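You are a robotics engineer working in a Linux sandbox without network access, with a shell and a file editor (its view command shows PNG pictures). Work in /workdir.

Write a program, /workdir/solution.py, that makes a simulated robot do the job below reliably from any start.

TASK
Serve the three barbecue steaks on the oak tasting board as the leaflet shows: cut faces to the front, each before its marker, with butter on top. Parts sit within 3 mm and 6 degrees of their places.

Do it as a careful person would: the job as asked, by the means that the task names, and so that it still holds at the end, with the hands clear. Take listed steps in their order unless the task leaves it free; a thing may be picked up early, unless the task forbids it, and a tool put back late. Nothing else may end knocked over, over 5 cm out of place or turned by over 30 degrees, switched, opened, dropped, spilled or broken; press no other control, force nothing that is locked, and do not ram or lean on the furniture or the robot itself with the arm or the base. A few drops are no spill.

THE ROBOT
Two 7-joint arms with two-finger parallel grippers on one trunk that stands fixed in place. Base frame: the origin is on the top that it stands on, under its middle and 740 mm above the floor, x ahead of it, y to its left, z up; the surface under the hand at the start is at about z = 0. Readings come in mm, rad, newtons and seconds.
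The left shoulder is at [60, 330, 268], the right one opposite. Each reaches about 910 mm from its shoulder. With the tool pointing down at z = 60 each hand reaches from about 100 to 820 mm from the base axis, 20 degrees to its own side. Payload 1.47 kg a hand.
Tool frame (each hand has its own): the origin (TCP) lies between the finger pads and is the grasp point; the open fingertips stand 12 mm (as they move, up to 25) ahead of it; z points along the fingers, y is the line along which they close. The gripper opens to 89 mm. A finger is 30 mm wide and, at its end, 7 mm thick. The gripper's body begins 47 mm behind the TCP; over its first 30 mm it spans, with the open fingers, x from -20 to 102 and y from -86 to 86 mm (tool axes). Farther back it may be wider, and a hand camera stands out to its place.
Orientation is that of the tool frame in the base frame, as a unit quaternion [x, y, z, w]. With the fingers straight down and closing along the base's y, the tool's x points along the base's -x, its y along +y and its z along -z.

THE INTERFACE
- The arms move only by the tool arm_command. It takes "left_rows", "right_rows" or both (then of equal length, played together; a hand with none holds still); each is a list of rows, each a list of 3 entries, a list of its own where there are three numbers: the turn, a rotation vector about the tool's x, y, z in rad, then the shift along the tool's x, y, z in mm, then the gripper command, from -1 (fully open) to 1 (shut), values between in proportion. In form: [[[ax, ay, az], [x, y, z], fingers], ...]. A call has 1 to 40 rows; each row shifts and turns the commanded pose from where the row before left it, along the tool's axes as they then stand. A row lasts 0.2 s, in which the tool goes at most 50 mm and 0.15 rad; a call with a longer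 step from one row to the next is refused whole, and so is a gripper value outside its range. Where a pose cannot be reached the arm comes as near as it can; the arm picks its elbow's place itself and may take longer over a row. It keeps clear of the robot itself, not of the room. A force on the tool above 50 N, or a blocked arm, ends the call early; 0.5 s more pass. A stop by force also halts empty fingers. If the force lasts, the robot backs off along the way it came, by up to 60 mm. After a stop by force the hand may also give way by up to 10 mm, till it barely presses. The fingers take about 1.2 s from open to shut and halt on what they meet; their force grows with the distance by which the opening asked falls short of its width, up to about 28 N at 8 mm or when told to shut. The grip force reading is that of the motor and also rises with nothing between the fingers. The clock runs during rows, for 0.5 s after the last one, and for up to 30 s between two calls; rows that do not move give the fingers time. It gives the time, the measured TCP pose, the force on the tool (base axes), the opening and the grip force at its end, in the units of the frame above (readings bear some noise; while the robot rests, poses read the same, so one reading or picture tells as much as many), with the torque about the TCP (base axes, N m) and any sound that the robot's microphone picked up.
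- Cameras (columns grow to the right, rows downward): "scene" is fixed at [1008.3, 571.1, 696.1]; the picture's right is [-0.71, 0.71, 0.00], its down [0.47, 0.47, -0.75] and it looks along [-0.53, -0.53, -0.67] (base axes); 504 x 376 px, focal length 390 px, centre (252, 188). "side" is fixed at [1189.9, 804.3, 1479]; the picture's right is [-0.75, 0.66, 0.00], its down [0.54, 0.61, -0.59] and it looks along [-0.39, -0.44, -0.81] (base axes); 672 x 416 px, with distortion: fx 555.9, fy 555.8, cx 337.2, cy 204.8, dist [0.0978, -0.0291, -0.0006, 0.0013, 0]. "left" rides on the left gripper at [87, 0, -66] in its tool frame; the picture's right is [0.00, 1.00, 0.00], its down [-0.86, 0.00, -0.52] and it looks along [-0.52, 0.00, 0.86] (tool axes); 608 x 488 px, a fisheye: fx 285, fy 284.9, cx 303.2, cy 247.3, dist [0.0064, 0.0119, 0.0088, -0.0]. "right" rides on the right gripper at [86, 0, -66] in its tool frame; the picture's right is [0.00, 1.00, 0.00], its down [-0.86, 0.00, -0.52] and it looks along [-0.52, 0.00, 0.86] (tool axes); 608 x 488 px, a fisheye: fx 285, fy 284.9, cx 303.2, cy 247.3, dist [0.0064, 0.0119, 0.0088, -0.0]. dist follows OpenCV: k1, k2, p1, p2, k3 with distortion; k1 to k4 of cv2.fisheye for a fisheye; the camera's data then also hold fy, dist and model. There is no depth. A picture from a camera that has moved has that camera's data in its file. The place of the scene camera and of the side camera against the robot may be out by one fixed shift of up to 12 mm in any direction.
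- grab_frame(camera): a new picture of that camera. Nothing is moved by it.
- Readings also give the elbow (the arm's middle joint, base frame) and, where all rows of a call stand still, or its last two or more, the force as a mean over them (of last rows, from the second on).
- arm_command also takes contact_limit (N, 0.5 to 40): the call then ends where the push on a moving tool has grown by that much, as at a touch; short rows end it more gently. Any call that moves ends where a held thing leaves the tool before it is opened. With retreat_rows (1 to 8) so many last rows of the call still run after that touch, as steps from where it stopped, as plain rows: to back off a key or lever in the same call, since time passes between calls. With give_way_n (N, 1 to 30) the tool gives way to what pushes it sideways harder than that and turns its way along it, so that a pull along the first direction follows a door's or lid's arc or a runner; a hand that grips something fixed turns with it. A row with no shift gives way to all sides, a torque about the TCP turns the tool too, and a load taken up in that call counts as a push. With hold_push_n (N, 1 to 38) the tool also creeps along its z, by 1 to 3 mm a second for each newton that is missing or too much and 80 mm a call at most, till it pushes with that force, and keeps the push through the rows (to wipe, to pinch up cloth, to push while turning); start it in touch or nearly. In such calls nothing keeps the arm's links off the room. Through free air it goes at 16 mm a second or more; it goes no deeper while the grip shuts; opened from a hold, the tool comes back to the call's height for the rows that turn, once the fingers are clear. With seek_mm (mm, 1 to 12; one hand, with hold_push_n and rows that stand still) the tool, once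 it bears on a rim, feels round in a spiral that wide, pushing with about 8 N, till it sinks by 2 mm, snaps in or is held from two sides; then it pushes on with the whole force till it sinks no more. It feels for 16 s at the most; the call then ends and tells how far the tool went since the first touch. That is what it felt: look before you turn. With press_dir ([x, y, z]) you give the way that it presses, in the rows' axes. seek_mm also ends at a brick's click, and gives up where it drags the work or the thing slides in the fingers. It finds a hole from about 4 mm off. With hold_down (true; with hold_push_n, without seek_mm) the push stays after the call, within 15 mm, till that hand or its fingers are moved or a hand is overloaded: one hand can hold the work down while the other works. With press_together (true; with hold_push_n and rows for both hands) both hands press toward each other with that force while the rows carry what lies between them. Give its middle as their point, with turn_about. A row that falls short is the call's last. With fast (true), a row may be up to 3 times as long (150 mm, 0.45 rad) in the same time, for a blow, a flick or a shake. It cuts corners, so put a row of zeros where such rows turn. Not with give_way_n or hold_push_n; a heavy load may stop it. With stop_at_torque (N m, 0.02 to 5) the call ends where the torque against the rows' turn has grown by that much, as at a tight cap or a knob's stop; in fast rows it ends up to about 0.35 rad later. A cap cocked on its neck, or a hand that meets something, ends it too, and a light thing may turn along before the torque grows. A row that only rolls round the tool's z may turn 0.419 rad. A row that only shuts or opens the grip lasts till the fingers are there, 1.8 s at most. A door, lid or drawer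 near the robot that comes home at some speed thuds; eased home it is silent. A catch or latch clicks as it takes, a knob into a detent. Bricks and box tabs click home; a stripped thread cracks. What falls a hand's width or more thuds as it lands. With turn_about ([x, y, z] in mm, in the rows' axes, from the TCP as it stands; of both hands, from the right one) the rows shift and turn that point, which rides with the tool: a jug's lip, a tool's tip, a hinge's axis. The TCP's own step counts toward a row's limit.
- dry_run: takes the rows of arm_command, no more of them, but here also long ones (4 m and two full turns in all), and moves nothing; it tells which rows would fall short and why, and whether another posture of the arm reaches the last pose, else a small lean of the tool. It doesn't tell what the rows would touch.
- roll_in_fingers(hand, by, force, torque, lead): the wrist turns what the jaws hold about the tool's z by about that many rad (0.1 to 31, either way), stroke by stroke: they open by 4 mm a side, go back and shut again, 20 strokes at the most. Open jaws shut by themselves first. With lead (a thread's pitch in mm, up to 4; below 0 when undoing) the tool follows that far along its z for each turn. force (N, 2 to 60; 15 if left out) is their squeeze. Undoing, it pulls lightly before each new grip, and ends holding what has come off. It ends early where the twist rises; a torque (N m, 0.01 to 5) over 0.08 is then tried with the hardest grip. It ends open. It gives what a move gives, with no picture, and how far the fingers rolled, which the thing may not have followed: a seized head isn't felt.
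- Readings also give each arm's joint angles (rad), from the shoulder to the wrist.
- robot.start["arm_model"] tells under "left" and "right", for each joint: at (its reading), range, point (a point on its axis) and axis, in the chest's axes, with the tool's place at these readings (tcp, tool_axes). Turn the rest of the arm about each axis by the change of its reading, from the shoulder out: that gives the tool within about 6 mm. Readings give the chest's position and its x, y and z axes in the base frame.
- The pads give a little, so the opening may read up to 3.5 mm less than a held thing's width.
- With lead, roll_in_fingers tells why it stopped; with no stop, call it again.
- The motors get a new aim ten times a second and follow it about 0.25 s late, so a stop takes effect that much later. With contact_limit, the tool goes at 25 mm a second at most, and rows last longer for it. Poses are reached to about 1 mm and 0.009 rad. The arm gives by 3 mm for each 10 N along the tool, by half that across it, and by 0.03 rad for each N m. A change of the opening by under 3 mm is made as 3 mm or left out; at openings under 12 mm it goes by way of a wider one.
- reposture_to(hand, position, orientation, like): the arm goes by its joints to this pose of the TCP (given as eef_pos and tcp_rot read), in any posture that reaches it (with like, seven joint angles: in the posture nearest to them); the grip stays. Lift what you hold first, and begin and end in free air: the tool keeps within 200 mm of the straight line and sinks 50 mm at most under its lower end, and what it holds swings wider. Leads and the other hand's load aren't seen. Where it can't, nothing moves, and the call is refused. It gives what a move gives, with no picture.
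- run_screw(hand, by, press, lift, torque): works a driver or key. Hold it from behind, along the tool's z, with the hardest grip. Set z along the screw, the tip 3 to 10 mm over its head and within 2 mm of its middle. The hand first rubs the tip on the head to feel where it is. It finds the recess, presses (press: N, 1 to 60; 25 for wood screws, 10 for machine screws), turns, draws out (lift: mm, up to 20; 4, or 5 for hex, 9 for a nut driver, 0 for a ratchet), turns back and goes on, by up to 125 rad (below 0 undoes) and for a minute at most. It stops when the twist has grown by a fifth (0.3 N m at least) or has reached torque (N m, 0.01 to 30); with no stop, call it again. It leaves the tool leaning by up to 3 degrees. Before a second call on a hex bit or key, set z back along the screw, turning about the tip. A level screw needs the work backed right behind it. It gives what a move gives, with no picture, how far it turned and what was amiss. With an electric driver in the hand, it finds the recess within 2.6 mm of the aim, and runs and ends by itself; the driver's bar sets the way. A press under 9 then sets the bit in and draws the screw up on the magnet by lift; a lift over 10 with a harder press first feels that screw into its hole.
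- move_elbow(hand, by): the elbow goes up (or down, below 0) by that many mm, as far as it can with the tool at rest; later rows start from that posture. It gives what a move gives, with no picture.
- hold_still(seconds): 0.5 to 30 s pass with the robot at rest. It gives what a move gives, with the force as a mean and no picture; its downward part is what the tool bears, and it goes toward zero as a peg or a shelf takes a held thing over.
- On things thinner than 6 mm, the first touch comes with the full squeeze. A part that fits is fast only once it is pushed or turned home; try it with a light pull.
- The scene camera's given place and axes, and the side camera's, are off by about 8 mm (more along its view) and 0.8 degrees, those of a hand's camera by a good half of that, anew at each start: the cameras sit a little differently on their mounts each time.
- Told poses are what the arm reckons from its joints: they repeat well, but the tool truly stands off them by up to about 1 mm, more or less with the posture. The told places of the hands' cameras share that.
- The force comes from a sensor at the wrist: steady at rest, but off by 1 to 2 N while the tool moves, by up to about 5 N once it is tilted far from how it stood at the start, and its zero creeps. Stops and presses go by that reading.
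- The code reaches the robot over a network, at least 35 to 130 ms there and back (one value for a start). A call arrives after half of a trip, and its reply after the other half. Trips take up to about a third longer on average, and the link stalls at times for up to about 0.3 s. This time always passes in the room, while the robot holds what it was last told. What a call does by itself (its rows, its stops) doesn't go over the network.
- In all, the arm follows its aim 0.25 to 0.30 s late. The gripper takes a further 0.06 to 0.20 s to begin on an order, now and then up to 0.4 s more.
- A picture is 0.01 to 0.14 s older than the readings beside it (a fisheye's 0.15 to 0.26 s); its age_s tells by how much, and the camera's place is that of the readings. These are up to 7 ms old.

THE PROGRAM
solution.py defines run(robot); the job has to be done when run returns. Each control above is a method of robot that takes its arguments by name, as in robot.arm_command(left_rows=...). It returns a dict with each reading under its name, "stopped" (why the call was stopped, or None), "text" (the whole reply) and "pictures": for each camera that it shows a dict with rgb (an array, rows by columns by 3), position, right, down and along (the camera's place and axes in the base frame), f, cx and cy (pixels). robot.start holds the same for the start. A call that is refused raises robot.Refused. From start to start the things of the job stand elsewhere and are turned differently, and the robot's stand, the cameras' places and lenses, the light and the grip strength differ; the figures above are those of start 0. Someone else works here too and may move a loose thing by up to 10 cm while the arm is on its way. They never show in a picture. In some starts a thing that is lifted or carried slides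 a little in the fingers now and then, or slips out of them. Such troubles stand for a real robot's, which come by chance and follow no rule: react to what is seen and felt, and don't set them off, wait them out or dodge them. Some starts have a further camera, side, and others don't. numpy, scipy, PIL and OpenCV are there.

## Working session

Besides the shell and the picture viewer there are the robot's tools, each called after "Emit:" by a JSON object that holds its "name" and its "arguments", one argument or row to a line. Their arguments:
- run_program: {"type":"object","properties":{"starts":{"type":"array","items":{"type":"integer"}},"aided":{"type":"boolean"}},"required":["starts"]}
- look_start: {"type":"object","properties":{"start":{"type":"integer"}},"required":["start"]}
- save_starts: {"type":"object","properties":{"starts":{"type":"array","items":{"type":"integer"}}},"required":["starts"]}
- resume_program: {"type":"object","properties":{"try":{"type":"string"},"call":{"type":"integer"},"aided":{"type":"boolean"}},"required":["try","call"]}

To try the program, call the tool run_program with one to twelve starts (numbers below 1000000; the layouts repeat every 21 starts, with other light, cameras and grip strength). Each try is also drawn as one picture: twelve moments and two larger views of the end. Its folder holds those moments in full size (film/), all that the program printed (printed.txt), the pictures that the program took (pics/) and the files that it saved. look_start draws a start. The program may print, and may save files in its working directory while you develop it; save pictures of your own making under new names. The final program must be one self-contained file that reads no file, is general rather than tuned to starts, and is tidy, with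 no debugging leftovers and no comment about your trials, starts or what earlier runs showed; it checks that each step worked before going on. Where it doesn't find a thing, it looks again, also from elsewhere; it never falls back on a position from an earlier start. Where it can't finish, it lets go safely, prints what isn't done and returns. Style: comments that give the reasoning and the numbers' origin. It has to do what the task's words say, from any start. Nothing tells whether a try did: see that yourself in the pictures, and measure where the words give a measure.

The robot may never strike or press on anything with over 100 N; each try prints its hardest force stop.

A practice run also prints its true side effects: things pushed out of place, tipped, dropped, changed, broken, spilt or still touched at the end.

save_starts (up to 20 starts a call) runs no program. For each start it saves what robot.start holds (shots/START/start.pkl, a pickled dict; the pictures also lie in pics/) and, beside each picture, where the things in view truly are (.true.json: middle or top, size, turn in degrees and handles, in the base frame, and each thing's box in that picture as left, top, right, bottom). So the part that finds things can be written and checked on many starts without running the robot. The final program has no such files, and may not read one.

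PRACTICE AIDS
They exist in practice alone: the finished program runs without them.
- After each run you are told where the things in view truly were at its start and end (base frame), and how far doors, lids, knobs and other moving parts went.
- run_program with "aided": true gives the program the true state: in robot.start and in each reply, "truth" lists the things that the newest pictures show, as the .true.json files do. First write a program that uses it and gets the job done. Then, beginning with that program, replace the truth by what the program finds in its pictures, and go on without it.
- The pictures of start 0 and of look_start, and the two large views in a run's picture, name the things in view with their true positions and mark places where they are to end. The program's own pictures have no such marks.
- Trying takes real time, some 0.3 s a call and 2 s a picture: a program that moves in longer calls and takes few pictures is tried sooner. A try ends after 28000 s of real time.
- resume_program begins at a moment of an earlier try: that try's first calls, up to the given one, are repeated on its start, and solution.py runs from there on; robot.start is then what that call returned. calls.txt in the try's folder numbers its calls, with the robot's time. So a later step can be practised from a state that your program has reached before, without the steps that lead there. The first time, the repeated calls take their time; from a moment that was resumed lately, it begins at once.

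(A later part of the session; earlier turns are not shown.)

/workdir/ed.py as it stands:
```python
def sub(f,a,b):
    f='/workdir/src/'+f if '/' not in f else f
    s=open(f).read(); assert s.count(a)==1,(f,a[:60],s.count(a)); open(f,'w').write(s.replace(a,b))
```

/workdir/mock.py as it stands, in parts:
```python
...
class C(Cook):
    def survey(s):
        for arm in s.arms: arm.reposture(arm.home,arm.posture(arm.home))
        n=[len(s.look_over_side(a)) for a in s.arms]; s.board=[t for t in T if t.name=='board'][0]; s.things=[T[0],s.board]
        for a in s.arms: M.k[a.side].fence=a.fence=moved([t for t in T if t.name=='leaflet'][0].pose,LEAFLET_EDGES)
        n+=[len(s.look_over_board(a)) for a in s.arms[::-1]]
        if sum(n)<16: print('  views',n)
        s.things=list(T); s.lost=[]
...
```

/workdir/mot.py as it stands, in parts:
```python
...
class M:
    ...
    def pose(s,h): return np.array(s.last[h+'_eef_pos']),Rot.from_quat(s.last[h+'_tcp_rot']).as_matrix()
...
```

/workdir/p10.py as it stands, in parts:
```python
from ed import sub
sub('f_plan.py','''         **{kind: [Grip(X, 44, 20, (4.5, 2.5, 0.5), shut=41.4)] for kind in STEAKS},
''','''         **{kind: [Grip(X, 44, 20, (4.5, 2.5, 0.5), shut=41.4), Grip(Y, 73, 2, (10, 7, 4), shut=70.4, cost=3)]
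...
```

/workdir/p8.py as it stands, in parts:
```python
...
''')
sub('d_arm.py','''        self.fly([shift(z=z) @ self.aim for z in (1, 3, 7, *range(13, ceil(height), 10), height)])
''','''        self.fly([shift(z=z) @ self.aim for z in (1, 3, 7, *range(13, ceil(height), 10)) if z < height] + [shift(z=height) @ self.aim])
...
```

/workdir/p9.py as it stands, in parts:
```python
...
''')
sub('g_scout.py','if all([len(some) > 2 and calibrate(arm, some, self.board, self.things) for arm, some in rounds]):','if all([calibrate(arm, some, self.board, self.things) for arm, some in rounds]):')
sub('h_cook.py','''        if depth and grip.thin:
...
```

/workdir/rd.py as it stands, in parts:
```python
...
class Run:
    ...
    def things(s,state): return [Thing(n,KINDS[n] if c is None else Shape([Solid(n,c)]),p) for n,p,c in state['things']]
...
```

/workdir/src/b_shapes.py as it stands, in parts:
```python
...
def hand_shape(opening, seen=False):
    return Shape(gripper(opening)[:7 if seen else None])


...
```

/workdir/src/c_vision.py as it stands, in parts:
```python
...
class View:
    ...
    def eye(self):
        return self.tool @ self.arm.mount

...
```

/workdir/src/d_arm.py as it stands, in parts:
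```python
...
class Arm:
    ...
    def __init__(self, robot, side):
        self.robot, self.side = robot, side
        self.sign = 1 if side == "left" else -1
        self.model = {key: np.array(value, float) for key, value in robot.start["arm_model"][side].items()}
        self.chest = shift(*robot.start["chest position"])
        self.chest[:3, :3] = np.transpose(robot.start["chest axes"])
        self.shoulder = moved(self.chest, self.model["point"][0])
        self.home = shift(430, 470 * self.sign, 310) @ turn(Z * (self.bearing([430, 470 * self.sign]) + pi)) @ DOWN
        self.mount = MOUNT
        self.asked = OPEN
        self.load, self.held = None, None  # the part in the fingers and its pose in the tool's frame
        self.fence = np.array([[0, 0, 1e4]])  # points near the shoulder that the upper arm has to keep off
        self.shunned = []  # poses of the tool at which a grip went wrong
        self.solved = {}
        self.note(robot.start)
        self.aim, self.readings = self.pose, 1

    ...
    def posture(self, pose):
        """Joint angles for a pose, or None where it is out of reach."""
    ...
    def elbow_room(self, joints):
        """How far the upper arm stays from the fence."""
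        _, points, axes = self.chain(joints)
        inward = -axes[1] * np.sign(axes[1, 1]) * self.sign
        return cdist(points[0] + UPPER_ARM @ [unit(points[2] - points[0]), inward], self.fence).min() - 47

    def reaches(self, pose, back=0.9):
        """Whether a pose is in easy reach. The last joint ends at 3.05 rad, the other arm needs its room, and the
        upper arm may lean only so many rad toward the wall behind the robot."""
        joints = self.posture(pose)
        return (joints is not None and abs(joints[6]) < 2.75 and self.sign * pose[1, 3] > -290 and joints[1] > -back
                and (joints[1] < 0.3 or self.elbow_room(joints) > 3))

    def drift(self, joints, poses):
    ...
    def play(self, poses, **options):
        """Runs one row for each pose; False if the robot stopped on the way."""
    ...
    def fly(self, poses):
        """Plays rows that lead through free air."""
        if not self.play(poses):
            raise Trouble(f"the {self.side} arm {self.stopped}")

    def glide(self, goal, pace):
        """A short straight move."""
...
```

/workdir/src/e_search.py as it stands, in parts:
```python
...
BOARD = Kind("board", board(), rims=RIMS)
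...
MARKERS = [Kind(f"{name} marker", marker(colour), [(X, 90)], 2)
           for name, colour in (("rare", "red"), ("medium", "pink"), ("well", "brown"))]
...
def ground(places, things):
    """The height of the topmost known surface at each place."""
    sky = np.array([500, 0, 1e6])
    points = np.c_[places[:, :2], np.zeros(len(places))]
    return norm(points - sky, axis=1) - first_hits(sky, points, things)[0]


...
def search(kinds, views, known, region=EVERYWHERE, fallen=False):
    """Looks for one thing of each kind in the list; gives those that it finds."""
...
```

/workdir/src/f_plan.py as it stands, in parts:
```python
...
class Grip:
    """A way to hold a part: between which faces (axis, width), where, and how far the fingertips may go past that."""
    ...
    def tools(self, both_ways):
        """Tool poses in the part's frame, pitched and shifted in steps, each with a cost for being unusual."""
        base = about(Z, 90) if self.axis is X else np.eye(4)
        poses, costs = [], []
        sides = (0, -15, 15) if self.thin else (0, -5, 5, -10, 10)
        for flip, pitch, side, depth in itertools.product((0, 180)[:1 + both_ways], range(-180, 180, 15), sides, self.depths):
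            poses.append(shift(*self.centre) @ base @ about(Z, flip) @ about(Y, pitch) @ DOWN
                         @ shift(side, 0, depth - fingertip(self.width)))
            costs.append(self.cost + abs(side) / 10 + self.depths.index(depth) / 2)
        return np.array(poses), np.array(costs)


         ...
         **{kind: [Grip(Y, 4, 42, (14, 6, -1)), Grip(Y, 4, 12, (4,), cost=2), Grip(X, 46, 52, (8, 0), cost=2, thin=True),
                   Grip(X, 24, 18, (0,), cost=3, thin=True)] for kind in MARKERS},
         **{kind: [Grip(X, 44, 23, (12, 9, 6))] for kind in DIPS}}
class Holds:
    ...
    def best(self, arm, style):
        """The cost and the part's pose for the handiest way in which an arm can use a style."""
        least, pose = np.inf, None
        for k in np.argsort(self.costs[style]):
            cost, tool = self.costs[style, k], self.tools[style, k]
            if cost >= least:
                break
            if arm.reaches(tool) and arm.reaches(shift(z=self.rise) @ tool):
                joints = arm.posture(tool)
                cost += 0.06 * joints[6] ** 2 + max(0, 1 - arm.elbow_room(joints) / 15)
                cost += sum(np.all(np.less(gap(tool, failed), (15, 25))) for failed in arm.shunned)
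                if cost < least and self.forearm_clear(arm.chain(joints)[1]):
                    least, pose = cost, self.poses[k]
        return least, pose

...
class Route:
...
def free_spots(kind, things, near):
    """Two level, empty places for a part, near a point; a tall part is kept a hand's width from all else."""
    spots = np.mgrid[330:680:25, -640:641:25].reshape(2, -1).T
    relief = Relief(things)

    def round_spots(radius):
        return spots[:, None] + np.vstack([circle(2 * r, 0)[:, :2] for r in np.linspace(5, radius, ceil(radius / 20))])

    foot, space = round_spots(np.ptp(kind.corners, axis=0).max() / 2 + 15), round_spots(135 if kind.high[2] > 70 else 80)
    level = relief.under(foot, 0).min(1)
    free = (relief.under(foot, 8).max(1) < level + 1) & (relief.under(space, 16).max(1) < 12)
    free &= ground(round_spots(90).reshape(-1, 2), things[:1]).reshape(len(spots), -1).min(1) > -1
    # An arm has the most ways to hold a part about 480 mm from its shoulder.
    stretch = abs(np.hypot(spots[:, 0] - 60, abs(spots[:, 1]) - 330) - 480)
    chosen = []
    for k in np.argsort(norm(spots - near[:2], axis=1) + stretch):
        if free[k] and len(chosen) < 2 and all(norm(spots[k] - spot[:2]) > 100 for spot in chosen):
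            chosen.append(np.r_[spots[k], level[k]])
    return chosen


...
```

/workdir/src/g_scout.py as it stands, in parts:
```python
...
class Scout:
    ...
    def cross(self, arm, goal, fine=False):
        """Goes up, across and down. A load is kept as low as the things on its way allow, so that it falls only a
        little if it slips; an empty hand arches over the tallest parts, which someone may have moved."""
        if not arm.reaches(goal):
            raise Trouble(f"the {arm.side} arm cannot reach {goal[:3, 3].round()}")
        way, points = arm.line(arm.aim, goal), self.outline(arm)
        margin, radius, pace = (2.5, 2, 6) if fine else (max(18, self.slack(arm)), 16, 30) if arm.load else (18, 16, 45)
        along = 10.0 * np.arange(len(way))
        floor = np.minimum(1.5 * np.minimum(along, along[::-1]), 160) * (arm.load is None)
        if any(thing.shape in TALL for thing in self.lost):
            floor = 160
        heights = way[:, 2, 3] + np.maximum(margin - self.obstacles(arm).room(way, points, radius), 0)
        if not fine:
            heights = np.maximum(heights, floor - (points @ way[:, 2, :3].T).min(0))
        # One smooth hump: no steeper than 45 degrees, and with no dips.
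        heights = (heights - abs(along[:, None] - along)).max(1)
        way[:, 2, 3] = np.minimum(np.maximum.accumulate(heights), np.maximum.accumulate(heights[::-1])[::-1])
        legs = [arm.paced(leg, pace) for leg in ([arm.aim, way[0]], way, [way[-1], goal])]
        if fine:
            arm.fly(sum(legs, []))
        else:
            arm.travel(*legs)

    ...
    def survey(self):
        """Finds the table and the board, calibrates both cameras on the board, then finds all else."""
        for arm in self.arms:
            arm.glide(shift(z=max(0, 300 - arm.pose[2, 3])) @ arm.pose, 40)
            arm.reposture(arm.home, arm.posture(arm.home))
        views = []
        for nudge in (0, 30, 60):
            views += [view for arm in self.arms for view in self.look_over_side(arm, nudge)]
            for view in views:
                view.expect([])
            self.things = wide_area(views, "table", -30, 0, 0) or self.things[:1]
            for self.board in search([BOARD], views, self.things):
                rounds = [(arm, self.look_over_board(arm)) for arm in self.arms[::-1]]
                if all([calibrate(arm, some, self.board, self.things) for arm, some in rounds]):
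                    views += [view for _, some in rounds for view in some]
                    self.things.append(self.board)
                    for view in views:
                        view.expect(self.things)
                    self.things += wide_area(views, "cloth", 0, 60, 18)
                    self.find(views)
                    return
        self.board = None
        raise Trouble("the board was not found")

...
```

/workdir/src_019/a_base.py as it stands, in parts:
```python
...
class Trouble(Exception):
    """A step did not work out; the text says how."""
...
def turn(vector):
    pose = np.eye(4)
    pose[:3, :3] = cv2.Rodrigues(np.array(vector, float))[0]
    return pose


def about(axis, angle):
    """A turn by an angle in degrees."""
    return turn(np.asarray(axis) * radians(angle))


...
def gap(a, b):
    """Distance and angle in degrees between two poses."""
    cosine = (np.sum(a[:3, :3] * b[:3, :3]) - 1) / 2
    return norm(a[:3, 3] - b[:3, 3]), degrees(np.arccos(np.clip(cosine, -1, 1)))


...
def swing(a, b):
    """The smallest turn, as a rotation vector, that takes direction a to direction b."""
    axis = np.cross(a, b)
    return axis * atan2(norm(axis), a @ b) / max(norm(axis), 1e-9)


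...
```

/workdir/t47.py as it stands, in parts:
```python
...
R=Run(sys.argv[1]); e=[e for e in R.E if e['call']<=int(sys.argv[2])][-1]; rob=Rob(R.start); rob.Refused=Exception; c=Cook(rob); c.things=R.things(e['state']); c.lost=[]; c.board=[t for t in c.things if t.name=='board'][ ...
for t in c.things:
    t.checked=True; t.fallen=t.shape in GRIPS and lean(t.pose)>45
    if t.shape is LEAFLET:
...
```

View /workdir/v/mk9.png

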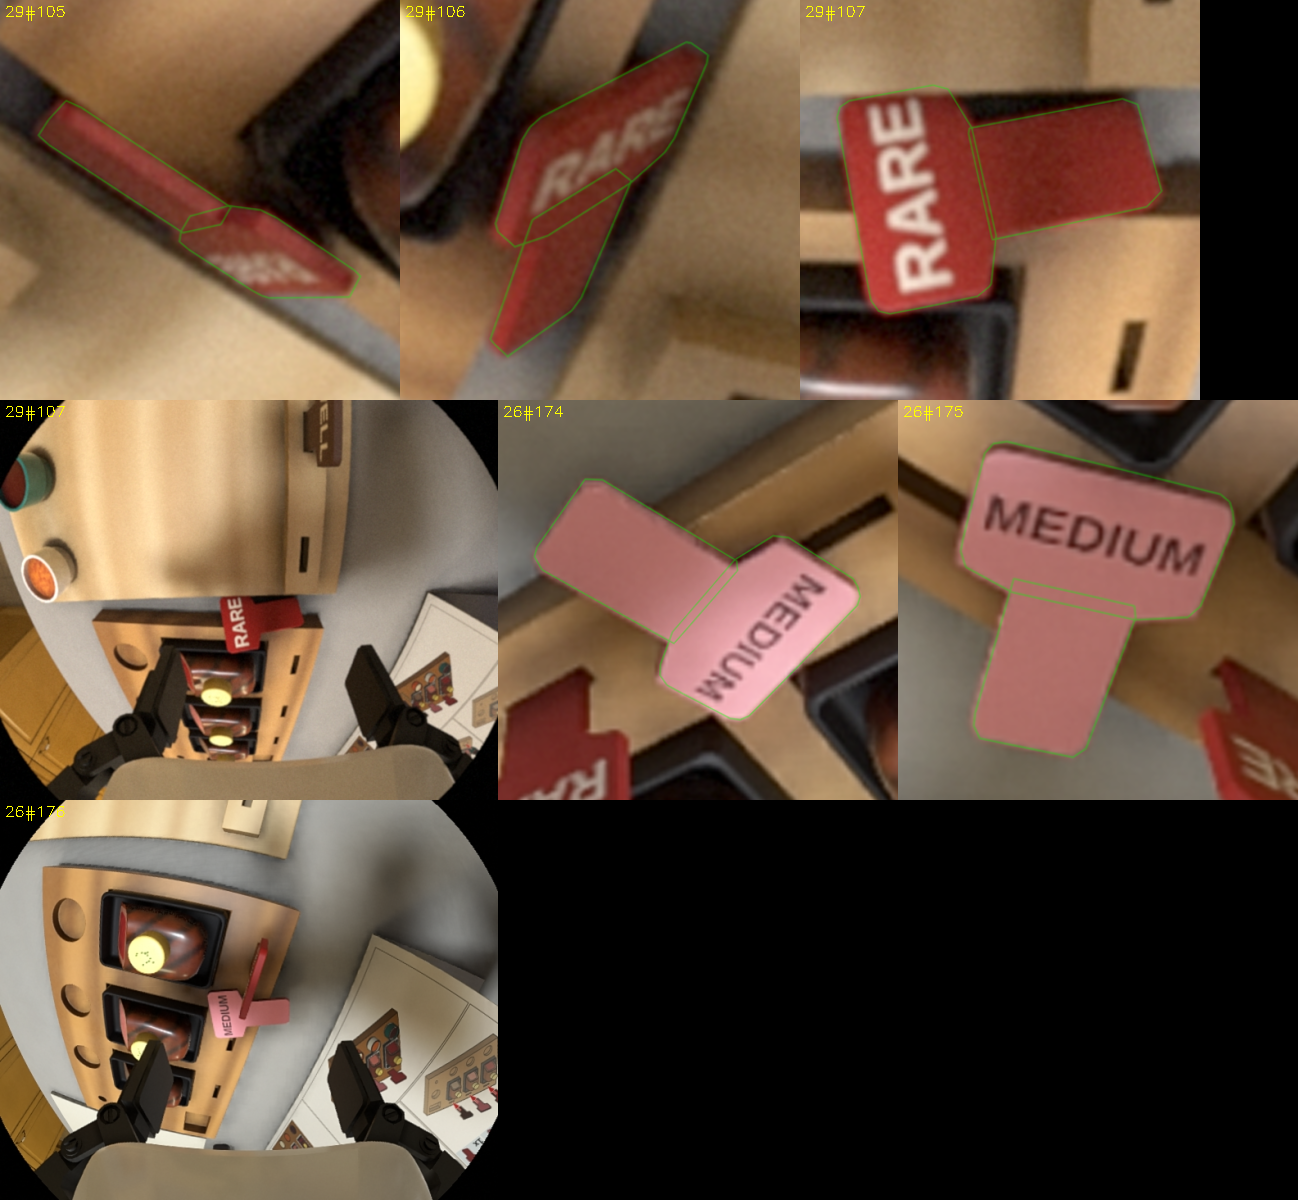

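```bash
cd /workdir && cat > p11.py <<'EOF'
from ed import sub
sub('f_plan.py','''        base = about(Z, 90) if self.axis is X else np.eye(4)
''','''        base, both_ways = turn(swing(Y, self.axis)), both_ways or self.axis is Z
''')
sub('f_plan.py','''Grip(X, 24, 18, (0,), cost=3, thin=True)] for kind in MARKERS},''','''Grip(X, 24, 20, (0,), cost=3, thin=True), Grip(X, 24, 7, (0,), cost=4, thin=True),
                   Grip(Z, 64, 32, (0, -3), cost=4, thin=True)] for kind in MARKERS},''')
sub('f_plan.py','sides = (0, -15, 15) if self.thin else (0, -5, 5, -10, 10)','sides = (0, -10, 10, -15, 15) if self.thin else (0, -5, 5, -10, 10)')
sub('d_arm.py','''        self.shunned = []  #''','''        self.end = 1e4  # how far out the table ends on this side; a wall may stand there
        self.shunned = []  #''')
sub('d_arm.py','''        joints = self.posture(pose)
        return (joints is not None and abs(joints[6]) < 2.75 and self.sign * pose[1, 3] > -290 and joints[1] > -back
                and (joints[1] < 0.3 or self.elbow_room(joints) > 3))
''','''        joints = self.posture(pose) if self.sign * pose[1, 3] > -290 and self.overhang(pose[None])[0] < 0 else None
        return (joints is not None and abs(joints[6]) < 2.75 and joints[1] > -back
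                and (joints[1] < 0.3 or self.elbow_room(joints) > 3))

    def overhang(self, poses):
        """For each pose, how far hand and wrist stand out past a line 25 mm short of the table's end."""
        return (self.sign * (hand_shape(60).corners @ poses[:, 1, :3].T + poses[:, 1, 3])).max(0) - self.end + 25
''')
sub('g_scout.py','''        along = 10.0 * np.arange(len(way))
''','''        along = 10.0 * np.arange(len(way))
        way[:, 1, 3] -= arm.sign * np.maximum(arm.overhang(way) - abs(along[:, None] - along), 0).max(1) * (not fine)
''')
sub('g_scout.py','''            for self.board in search([BOARD], views, self.things):
''','''            for arm in self.arms:
                arm.end = (arm.sign * self.things[0].shape.corners[:, 1]).max()
            for self.board in search([BOARD], views, self.things):
''')
sub('f_plan.py','ground(round_spots(90).reshape','ground(round_spots(110).reshape')
sub('f_plan.py','''                cost += sum(np.all(np.less(gap(tool, failed), (15, 25))) for failed in arm.shunned)
''','''                cost += sum(2 for failed in arm.shunned if norm((tool - failed)[:2, 3]) < 40 and gap(tool, failed)[1] < 25)
''')
sub('d_arm.py','''        if not self.play(poses):
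            raise Trouble(f"the {self.side} arm {self.stopped}")
''','''        if not self.play(poses):
            self.shunned.append(poses[-1])
            raise Trouble(f"the {self.side} arm {self.stopped}")
''')
sub('d_arm.py','# poses of the tool at which a grip went wrong','# poses of the tool at which something went wrong')
EOF
python p11.py; sed -i "s/^for t in c.things:$/for a in c.arms: a.end=(a.sign*c.things[0].shape.corners[:,1]).max()\nfor t in c.things:/; s/t.fallen=t.shape in GRIPS and lean(t.pose)>45/t.fallen=t.shape in GRIPS and lean(t.pose)>60/" t47.py; sed -i "s/^        n+=\[len(s.look_over_board/        for a in s.arms: a.end=(a.sign*T[0].shape.corners[:,1]).max()\n&/" mock.py; export OMP_NUM_THREADS=1 OPENBLAS_NUM_THREADS=1; (python t47.py 023_start229 9999 9 10 > o1.txt 2>&1 & python t47.py 023_start226 9999 10 > o2.txt 2>&1; wait); cat o1.txt o2.txt
```

```text
rare marker : rare marker cost 59.6 left w64 lean 28/28 part 80->80 at [534. 229.  20.] 4s
rare marker : rare marker cost 22.4 left w64 lean 35/15 part 80->90 at [596. 357.  11.] 14s
rare marker : rare marker cost 9.7 left w46 lean 60/30 part 90->0 at [ 408. -139.    6.] 5s
medium marker : medium marker cost 13.8 right w46 lean 0/0 part 90->90 at [ 439. -618.    2.] 5s
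medium marker : medium marker cost 9.0 right w46 lean 60/30 part 90->0 at [410. -59.   6.] 3s
medium marker no way medium marker
```

```bash
cd /workdir && ls && cat drop.json && wc -l src/*.py && cat build.py
```

```text
build.py
cal1.py
cal2.py
ck.py
colfit.py
d1.py
devlib.py
devtail.py
drop.json
drop_off.json
dv.py
e1.py
e2.py
e3.py
e4.py
ed.py
kin.py
lg.py
mock.py
mot.py
o1.txt
o2.txt
p1.py
p10.py
p11.py
p2.py
p3.py
p4.py
p5.py
p6.py
p7.py
p8.py
p9.py
pics
prof.out
rd.py
runs
s1.py
shapefit.py
shots
solution.py
src
src_019
start0
sv.py
t1.py
t10.py
t11.py
t12.py
t13.py
t14.py
t15.py
t2.py
t20.py
t21.py
t22.py
t23.py
t24.py
t3.py
t30.py
t31.py
t32.py
t33.py
t34.py
t35.py
t36.py
t37.py
t38.py
t39.py
t4.py
t40.py
t41.py
t42.py
t43.py
t44.py
t45.py
t46.py
t47.py
t48.py
t5.py
t6.py
t7.py
t8.py
t9.py
v
{"only":["steak","dish","butter","marker"],"drop":["butter","butter","rare marker","well marker","medium marker"],"at":[0.6,1.0],"tilt":[0,35],"lift":10}
    87 src/a_base.py
    70 src/a_colours.py
   244 src/b_shapes.py
   238 src/c_vision.py
   230 src/d_arm.py
   260 src/e_search.py
   222 src/f_plan.py
   259 src/g_scout.py
   350 src/h_cook.py
  1960 total
"""build.py dev|final: joins src/*.py into solution.py; final drops the log(...) statements."""
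import sys,glob,ast
src=''.join(open(f).read() for f in sorted(glob.glob('/workdir/src/*.py')))
if sys.argv[1]=='dev': src+=open('/workdir/devtail.py').read()
else:
    drop=set()
    for n in ast.walk(ast.parse(src)):
        if isinstance(n,ast.Expr) and isinstance(n.value,ast.Call) and getattr(n.value.func,'id','')=='log': drop|=set(range(n.lineno,n.end_lineno+1))
    src=''.join(l for i,l in enumerate(src.splitlines(True),1) if i not in drop and not l.rstrip().endswith('# dev'))
compile(src,'solution.py','exec'); open('/workdir/solution.py','w').write(src); print(len(src.splitlines()),'lines')
```

```bash
cd /workdir && cat src/a_base.py src/d_arm.py
```

```text
"""Serve three steaks on the oak tasting board as its leaflet shows.

Lengths are in mm, forces in N. A pose is a 4 x 4 matrix, in the base frame unless said otherwise.
"""
import itertools
from functools import lru_cache
from math import atan2, ceil, cos, degrees, pi, radians, sin

import cv2
import numpy as np
from numpy.linalg import inv, norm
from scipy.ndimage import binary_opening, gaussian_filter, gaussian_filter1d, label, maximum_filter
from scipy.optimize import least_squares
from scipy.spatial import ConvexHull
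from scipy.spatial.distance import cdist
from scipy.spatial.transform import Rotation


class Trouble(Exception):
    """A step did not work out; the text says how."""


class Stuck(Trouble):
    """A step cannot work out as things lie now."""


# ---------------------------------------------------------------- poses

X, Y, Z = np.eye(3)


def shift(x=0.0, y=0.0, z=0.0):
    pose = np.eye(4)
    pose[:3, 3] = x, y, z
    return pose


def turn(vector):
    pose = np.eye(4)
    pose[:3, :3] = cv2.Rodrigues(np.array(vector, float))[0]
    return pose


def about(axis, angle):
    """A turn by an angle in degrees."""
    return turn(np.asarray(axis) * radians(angle))


def turn_of(pose):
    return Rotation.from_matrix(pose[:3, :3]).as_rotvec()


def moved(pose, points):
    return np.asarray(points) @ pose[:3, :3].T + pose[:3, 3]


def gap(a, b):
    """Distance and angle in degrees between two poses."""
    cosine = (np.sum(a[:3, :3] * b[:3, :3]) - 1) / 2
    return norm(a[:3, 3] - b[:3, 3]), degrees(np.arccos(np.clip(cosine, -1, 1)))


def between(a, b, share):
    step = inv(a) @ b
    return a @ shift(*step[:3, 3] * share) @ turn(turn_of(step) * share)


def swing(a, b):
    """The smallest turn, as a rotation vector, that takes direction a to direction b."""
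    axis = np.cross(a, b)
    return axis * atan2(norm(axis), a @ b) / max(norm(axis), 1e-9)


def lean(pose):
    """Degrees between a pose's z axis and the vertical."""
    return degrees(np.arccos(np.clip(pose[2, 2], -1, 1)))


def wrapped(angle):
    return (angle + pi) % (2 * pi) - pi


def unit(vectors):
    return vectors / np.maximum(norm(vectors, axis=-1, keepdims=True), 1e-9)


DOWN = np.diag([-1.0, 1.0, -1.0, 1.0])  # fingers down, closing along y, camera looking along +x


# ---------------------------------------------------------------- the arms

OPEN = 89.0
# The camera on its stalk as the robot's description gives it; the survey finds how it really sits.
MOUNT = shift(86.6, 0, -66) @ about(Y, -31.2) @ about(Z, 90)
# The upper arm is about 47 mm thick round these points (along it, toward the other arm): it bulges at the shoulder.
UPPER_ARM = np.array([(along, share * min(72, 115 - 0.39 * along)) for along in range(0, 291, 14) for share in (0, 0.5, 1)])


class Arm:
    """One arm with its gripper and camera."""

    def __init__(self, robot, side):
        self.robot, self.side = robot, side
        self.sign = 1 if side == "left" else -1
        self.model = {key: np.array(value, float) for key, value in robot.start["arm_model"][side].items()}
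        self.chest = shift(*robot.start["chest position"])
        self.chest[:3, :3] = np.transpose(robot.start["chest axes"])
        self.shoulder = moved(self.chest, self.model["point"][0])
        self.home = shift(430, 470 * self.sign, 310) @ turn(Z * (self.bearing([430, 470 * self.sign]) + pi)) @ DOWN
        self.mount = MOUNT
        self.asked = OPEN
        self.load, self.held = None, None  # the part in the fingers and its pose in the tool's frame
        self.fence = np.array([[0, 0, 1e4]])  # points near the shoulder that the upper arm has to keep off
        self.end = 1e4  # how far out the table ends on this side; a wall may stand there
        self.shunned = []  # poses of the tool at which something went wrong
        self.solved = {}
        self.note(robot.start)
        self.aim, self.readings = self.pose, 1

    def note(self, reply):
        self.pose = shift(*reply[self.side + "_eef_pos"])
        self.pose[:3, :3] = Rotation.from_quat(reply[self.side + "_tcp_rot"]).as_matrix()
        self.joints = np.array(reply[self.side + "_joint angles"])
        self.force = np.array(reply[self.side + "_wrist_force"])  # dev
        self.opening = reply[self.side + "_opening"]
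        self.squeeze = reply[self.side + "_finger_force"]  # dev
        self.stopped = reply["stopped"]
        if self.load:
            self.load.pose = self.pose @ self.held

    def track(self, reply):
        """Rows add to the commanded pose, which is not told; it is estimated as a running mean of the readings,
        because the joints stick a few tenths of a mm off it at random."""
        self.note(reply)
        self.readings = 1 if self.stopped or gap(self.aim, self.pose)[0] > 3 else min(self.readings + 1, 5)
        self.aim = between(self.aim, self.pose, 1 / self.readings)

    def bearing(self, place):
        return atan2(place[1] - self.shoulder[1], place[0] - self.shoulder[0])

    def chain(self, joints):
        """The tool's pose, and a point and direction of each joint's axis."""
        frame, points, axes = self.chest, [], []
        for angle, point, axis in zip(joints - self.model["at"], self.model["point"], self.model["axis"]):
            points.append(moved(frame, point))
            axes.append(frame[:3, :3] @ axis)
            link = turn(axis * angle)
            link[:3, 3] = point - link[:3, :3] @ point
            frame = frame @ link
        tool = shift(*self.model["tcp"])
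        tool[:3, :3] = self.model["tool_axes"].T
        return frame @ tool, np.array(points), np.array(axes)

    def posture(self, pose):
        """Joint angles for a pose, or None where it is out of reach."""
        key = tuple(np.round(np.r_[pose[:3, 3] / 6, pose[:3, 2] * 50]))
        if key not in self.solved:
            self.solved[key] = self.reach_for(pose[:3, 3], pose[:3, 2])
        if self.solved[key] is None:
            return None
        joints, tool = self.solved[key]
        roll = atan2(pose[:3, 0] @ tool[:3, 1], pose[:3, 0] @ tool[:3, 0])
        way = np.sign(self.model["axis"][6] @ self.model["tool_axes"][2])
        return np.r_[joints[:6], wrapped(roll * way)]

    def reach_for(self, place, direction):
        """Damped least squares on the joints that set the tool's place and direction. The elbow is kept high, and
        turned a little inward as the arm stretches, which lifts the upper arm's bulge off the leaflet's corner."""
        free = [0, 1, 3, 4, 5]
        joints = np.array([-self.sign * self.bearing(place), 0, 0, 2, 0, 1.2, 0])
        for _ in range(30):
            joints[2] = -0.5 * max(joints[1], 0)
            tool, points, axes = self.chain(joints)
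            miss = np.r_[place - tool[:3, 3], 200 * (direction - tool[:3, 2])]
            if norm(miss) < 1:
                low, high = self.model["range"].T
                # The arm is straight with its wrist 649 mm from the shoulder; the wrist flips where joint 6 is zero.
                easy = norm(points[4] - self.shoulder) < 638 and joints[5] > 0.25
                return (joints, tool) if easy and np.all((joints > low + 0.15) & (joints < high - 0.15)) else None
            slope = np.c_[np.cross(axes, tool[:3, 3] - points), 200 * np.cross(axes, tool[:3, 2])]
            slope[1] -= 0.5 * slope[2] * (joints[1] > 0)
            step = np.linalg.solve(slope[free] @ slope[free].T + 100 * np.eye(5), slope[free] @ miss)
            joints[free] += step * min(1, 0.5 / norm(step))
        return None

    def elbow_room(self, joints):
        """How far the upper arm stays from the fence."""
        _, points, axes = self.chain(joints)
        inward = -axes[1] * np.sign(axes[1, 1]) * self.sign
        return cdist(points[0] + UPPER_ARM @ [unit(points[2] - points[0]), inward], self.fence).min() - 47

    def reaches(self, pose, back=0.9):
        """Whether a pose is in easy reach. The last joint ends at 3.05 rad, the other arm needs its room, and the
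        upper arm may lean only so many rad toward the wall behind the robot."""
        joints = self.posture(pose) if self.sign * pose[1, 3] > -290 and self.overhang(pose[None])[0] < 0 else None
        return (joints is not None and abs(joints[6]) < 2.75 and joints[1] > -back
                and (joints[1] < 0.3 or self.elbow_room(joints) > 3))

    def overhang(self, poses):
        """For each pose, how far hand and wrist stand out past a line 25 mm short of the table's end."""
        return (self.sign * (hand_shape(60).corners @ poses[:, 1, :3].T + poses[:, 1, 3])).max(0) - self.end + 25

    def drift(self, joints, poses):
        """The joint angles at the end of a way, as the robot finds them: by the least change at each step."""
        for pose in poses:
            for _ in range(2):
                tool, points, axes = self.chain(joints)
                slope = np.c_[np.cross(axes, tool[:3, 3] - points), 1000 * axes]
                miss = np.r_[pose[:3, 3] - tool[:3, 3], 1000 * turn_of(pose @ inv(tool))]
                joints = joints + slope @ np.linalg.solve(slope.T @ slope + 100 * np.eye(6), miss)
        return joints

    def line(self, start, end):
        """Poses about 10 mm apart from here to a pose, turning the way round that the last joint allows."""
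        tilts = [swing(-Z, pose[:3, 2]) for pose in (start, end)]
        level = [turn(-tilt) @ pose @ DOWN for tilt, pose in zip(tilts, (start, end))]
        yaws = [atan2(pose[1, 0], pose[0, 0]) for pose in level]
        expected = self.sign * (self.posture(end)[6] - self.joints[6]) + self.bearing(end[:3, 3]) - self.bearing(start[:3, 3])
        spin = expected + wrapped(yaws[1] - yaws[0] - expected)
        way, tip = end[:3, 3] - start[:3, 3], tilts[1] - tilts[0]
        count = 2 + int(max(norm(way) / 10, np.hypot(spin, norm(tip)) / 0.08))
        return np.array([shift(*start[:3, 3] + s * way) @ turn(tilts[0] + s * tip) @ turn(Z * (yaws[0] + s * spin)) @ DOWN
                         for s in np.linspace(0, 1, count)])

    @staticmethod
    def paced(way, pace):
        """The poses of the rows along a way, at so many mm and at most 8 degrees a row."""
        steps = np.array([gap(a, b) for a, b in zip(way, way[1:])])
        effort = np.cumsum(np.r_[0, (steps / [pace, 8]).max(1) + 1e-6])
        if effort[-1] < 0.005:
            return []
        # Fast moves speed up and slow down over two rows, so that nothing is jerked in the fingers.
        top = 3 if pace > 5 else 1
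        count = ceil(effort[-1]) + top - 1
        speeds = np.minimum(np.minimum(np.arange(count) + 1, count - np.arange(count)), top)
        stations = np.interp(np.cumsum(speeds) / speeds.sum() * effort[-1], effort, np.arange(len(way))) - 1e-9
        return [between(way[int(s)], way[int(s) + 1], s % 1) for s in stations]

    def row(self, step):
        return [turn_of(step).tolist(), step[:3, 3].tolist(), float(1 - 2 * self.asked / OPEN)]

    def play(self, poses, **options):
        """Runs one row for each pose; False if the robot stopped on the way."""
        for first in range(0, len(poses), 40):
            part = poses[first:first + 40]
            rows = [self.row(inv(a) @ b) for a, b in zip([self.aim] + part, part)]
            reply = self.robot.arm_command(**{self.side + "_rows": rows}, **options)
            self.aim = part[-1]
            self.track(reply)
            if self.stopped:
                return False
        return True

    def fly(self, poses):
        """Plays rows that lead through free air."""
        if not self.play(poses):
            self.shunned.append(poses[-1])
            raise Trouble(f"the {self.side} arm {self.stopped}")

    def glide(self, goal, pace):
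        """A short straight move."""
        self.fly(self.paced([self.aim, goal], pace))

    def rise(self, height):
        """Lifts the tool, at first very gently."""
        self.fly([shift(z=z) @ self.aim for z in (1, 3, 7, *range(13, ceil(height), 10)) if z < height] + [shift(z=height) @ self.aim])

    def feel(self, depth, force, step):
        """Goes down in rows of so many mm and stops at a touch; True if there was none."""
        count = max(1, ceil(abs(depth) / step))
        return self.play([shift(z=-depth * k / count) @ self.aim for k in range(1, count + 1)], contact_limit=force)

    def seek(self, radius):
        """Has the robot feel round for a hole under what it holds."""
        self.track(self.robot.arm_command(**{self.side + "_rows": [self.row(np.eye(4))] * 3}, hold_push_n=6,
                                          seek_mm=radius, press_dir=(-self.pose[2, :3]).tolist()))
        self.aim, self.readings = self.pose, 1

    def trim(self, goal, point, within):
        """Nudges the tool till the readings put a point that rides on it over where it is at the goal."""
        for _ in range(4):
            miss = (moved(goal, point) - moved(self.pose, point)) * [1, 1, 0]
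            if norm(miss) < within:
                break
            self.glide(shift(*0.75 * miss) @ self.aim, 5)

    def grip(self, width):
        self.asked = width
        self.play([self.aim] * 3)

    def picture(self):
        # A fisheye picture is up to 0.26 s old, so the arm has to have rested that long.
        self.note(self.robot.hold_still(seconds=0.5))
        return View(self.robot.grab_frame(camera=self.side)["pictures"][self.side], self)

    def reposture(self, pose, joints):
        self.note(self.robot.reposture_to(hand=self.side, position=pose[:3, 3].tolist(), like=joints.tolist(),
                                          orientation=Rotation.from_matrix(pose[:3, :3]).as_quat().tolist()))
        self.aim, self.readings = self.pose if self.stopped else pose, 1
        if self.stopped:
            raise Trouble(f"the {self.side} arm {self.stopped}")

    def travel(self, up, across, down):
        """Plays three stretches of rows. The elbow wanders on the way, so it is set halfway across, if need be, to
        arrive in the planned posture; in small steps, because the tool sags while the joints turn."""
        half = len(across) // 2
        before, after = up + across[:half], across[half:] + down
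        if after:
            planned, arrival = self.posture(after[-1]), self.drift(self.joints, before + after)
            tight = self.elbow_room(arrival) < 35 or abs(arrival[6]) > 2.7 or arrival[1] < -0.5 or arrival[5] < 0.3
            if abs(planned - arrival)[2] > (0.15 if tight else 0.55):
                middle = (before or [self.aim])[-1]
                self.fly(before)
                before, wanted = [], self.drift(planned, after[-2::-1] + [middle])
                for joints in np.linspace(self.joints, wanted, ceil(abs(wanted - self.joints)[2] / 0.3) + 1)[1:]:
                    self.reposture(middle, joints)
        self.fly(before + after)
```

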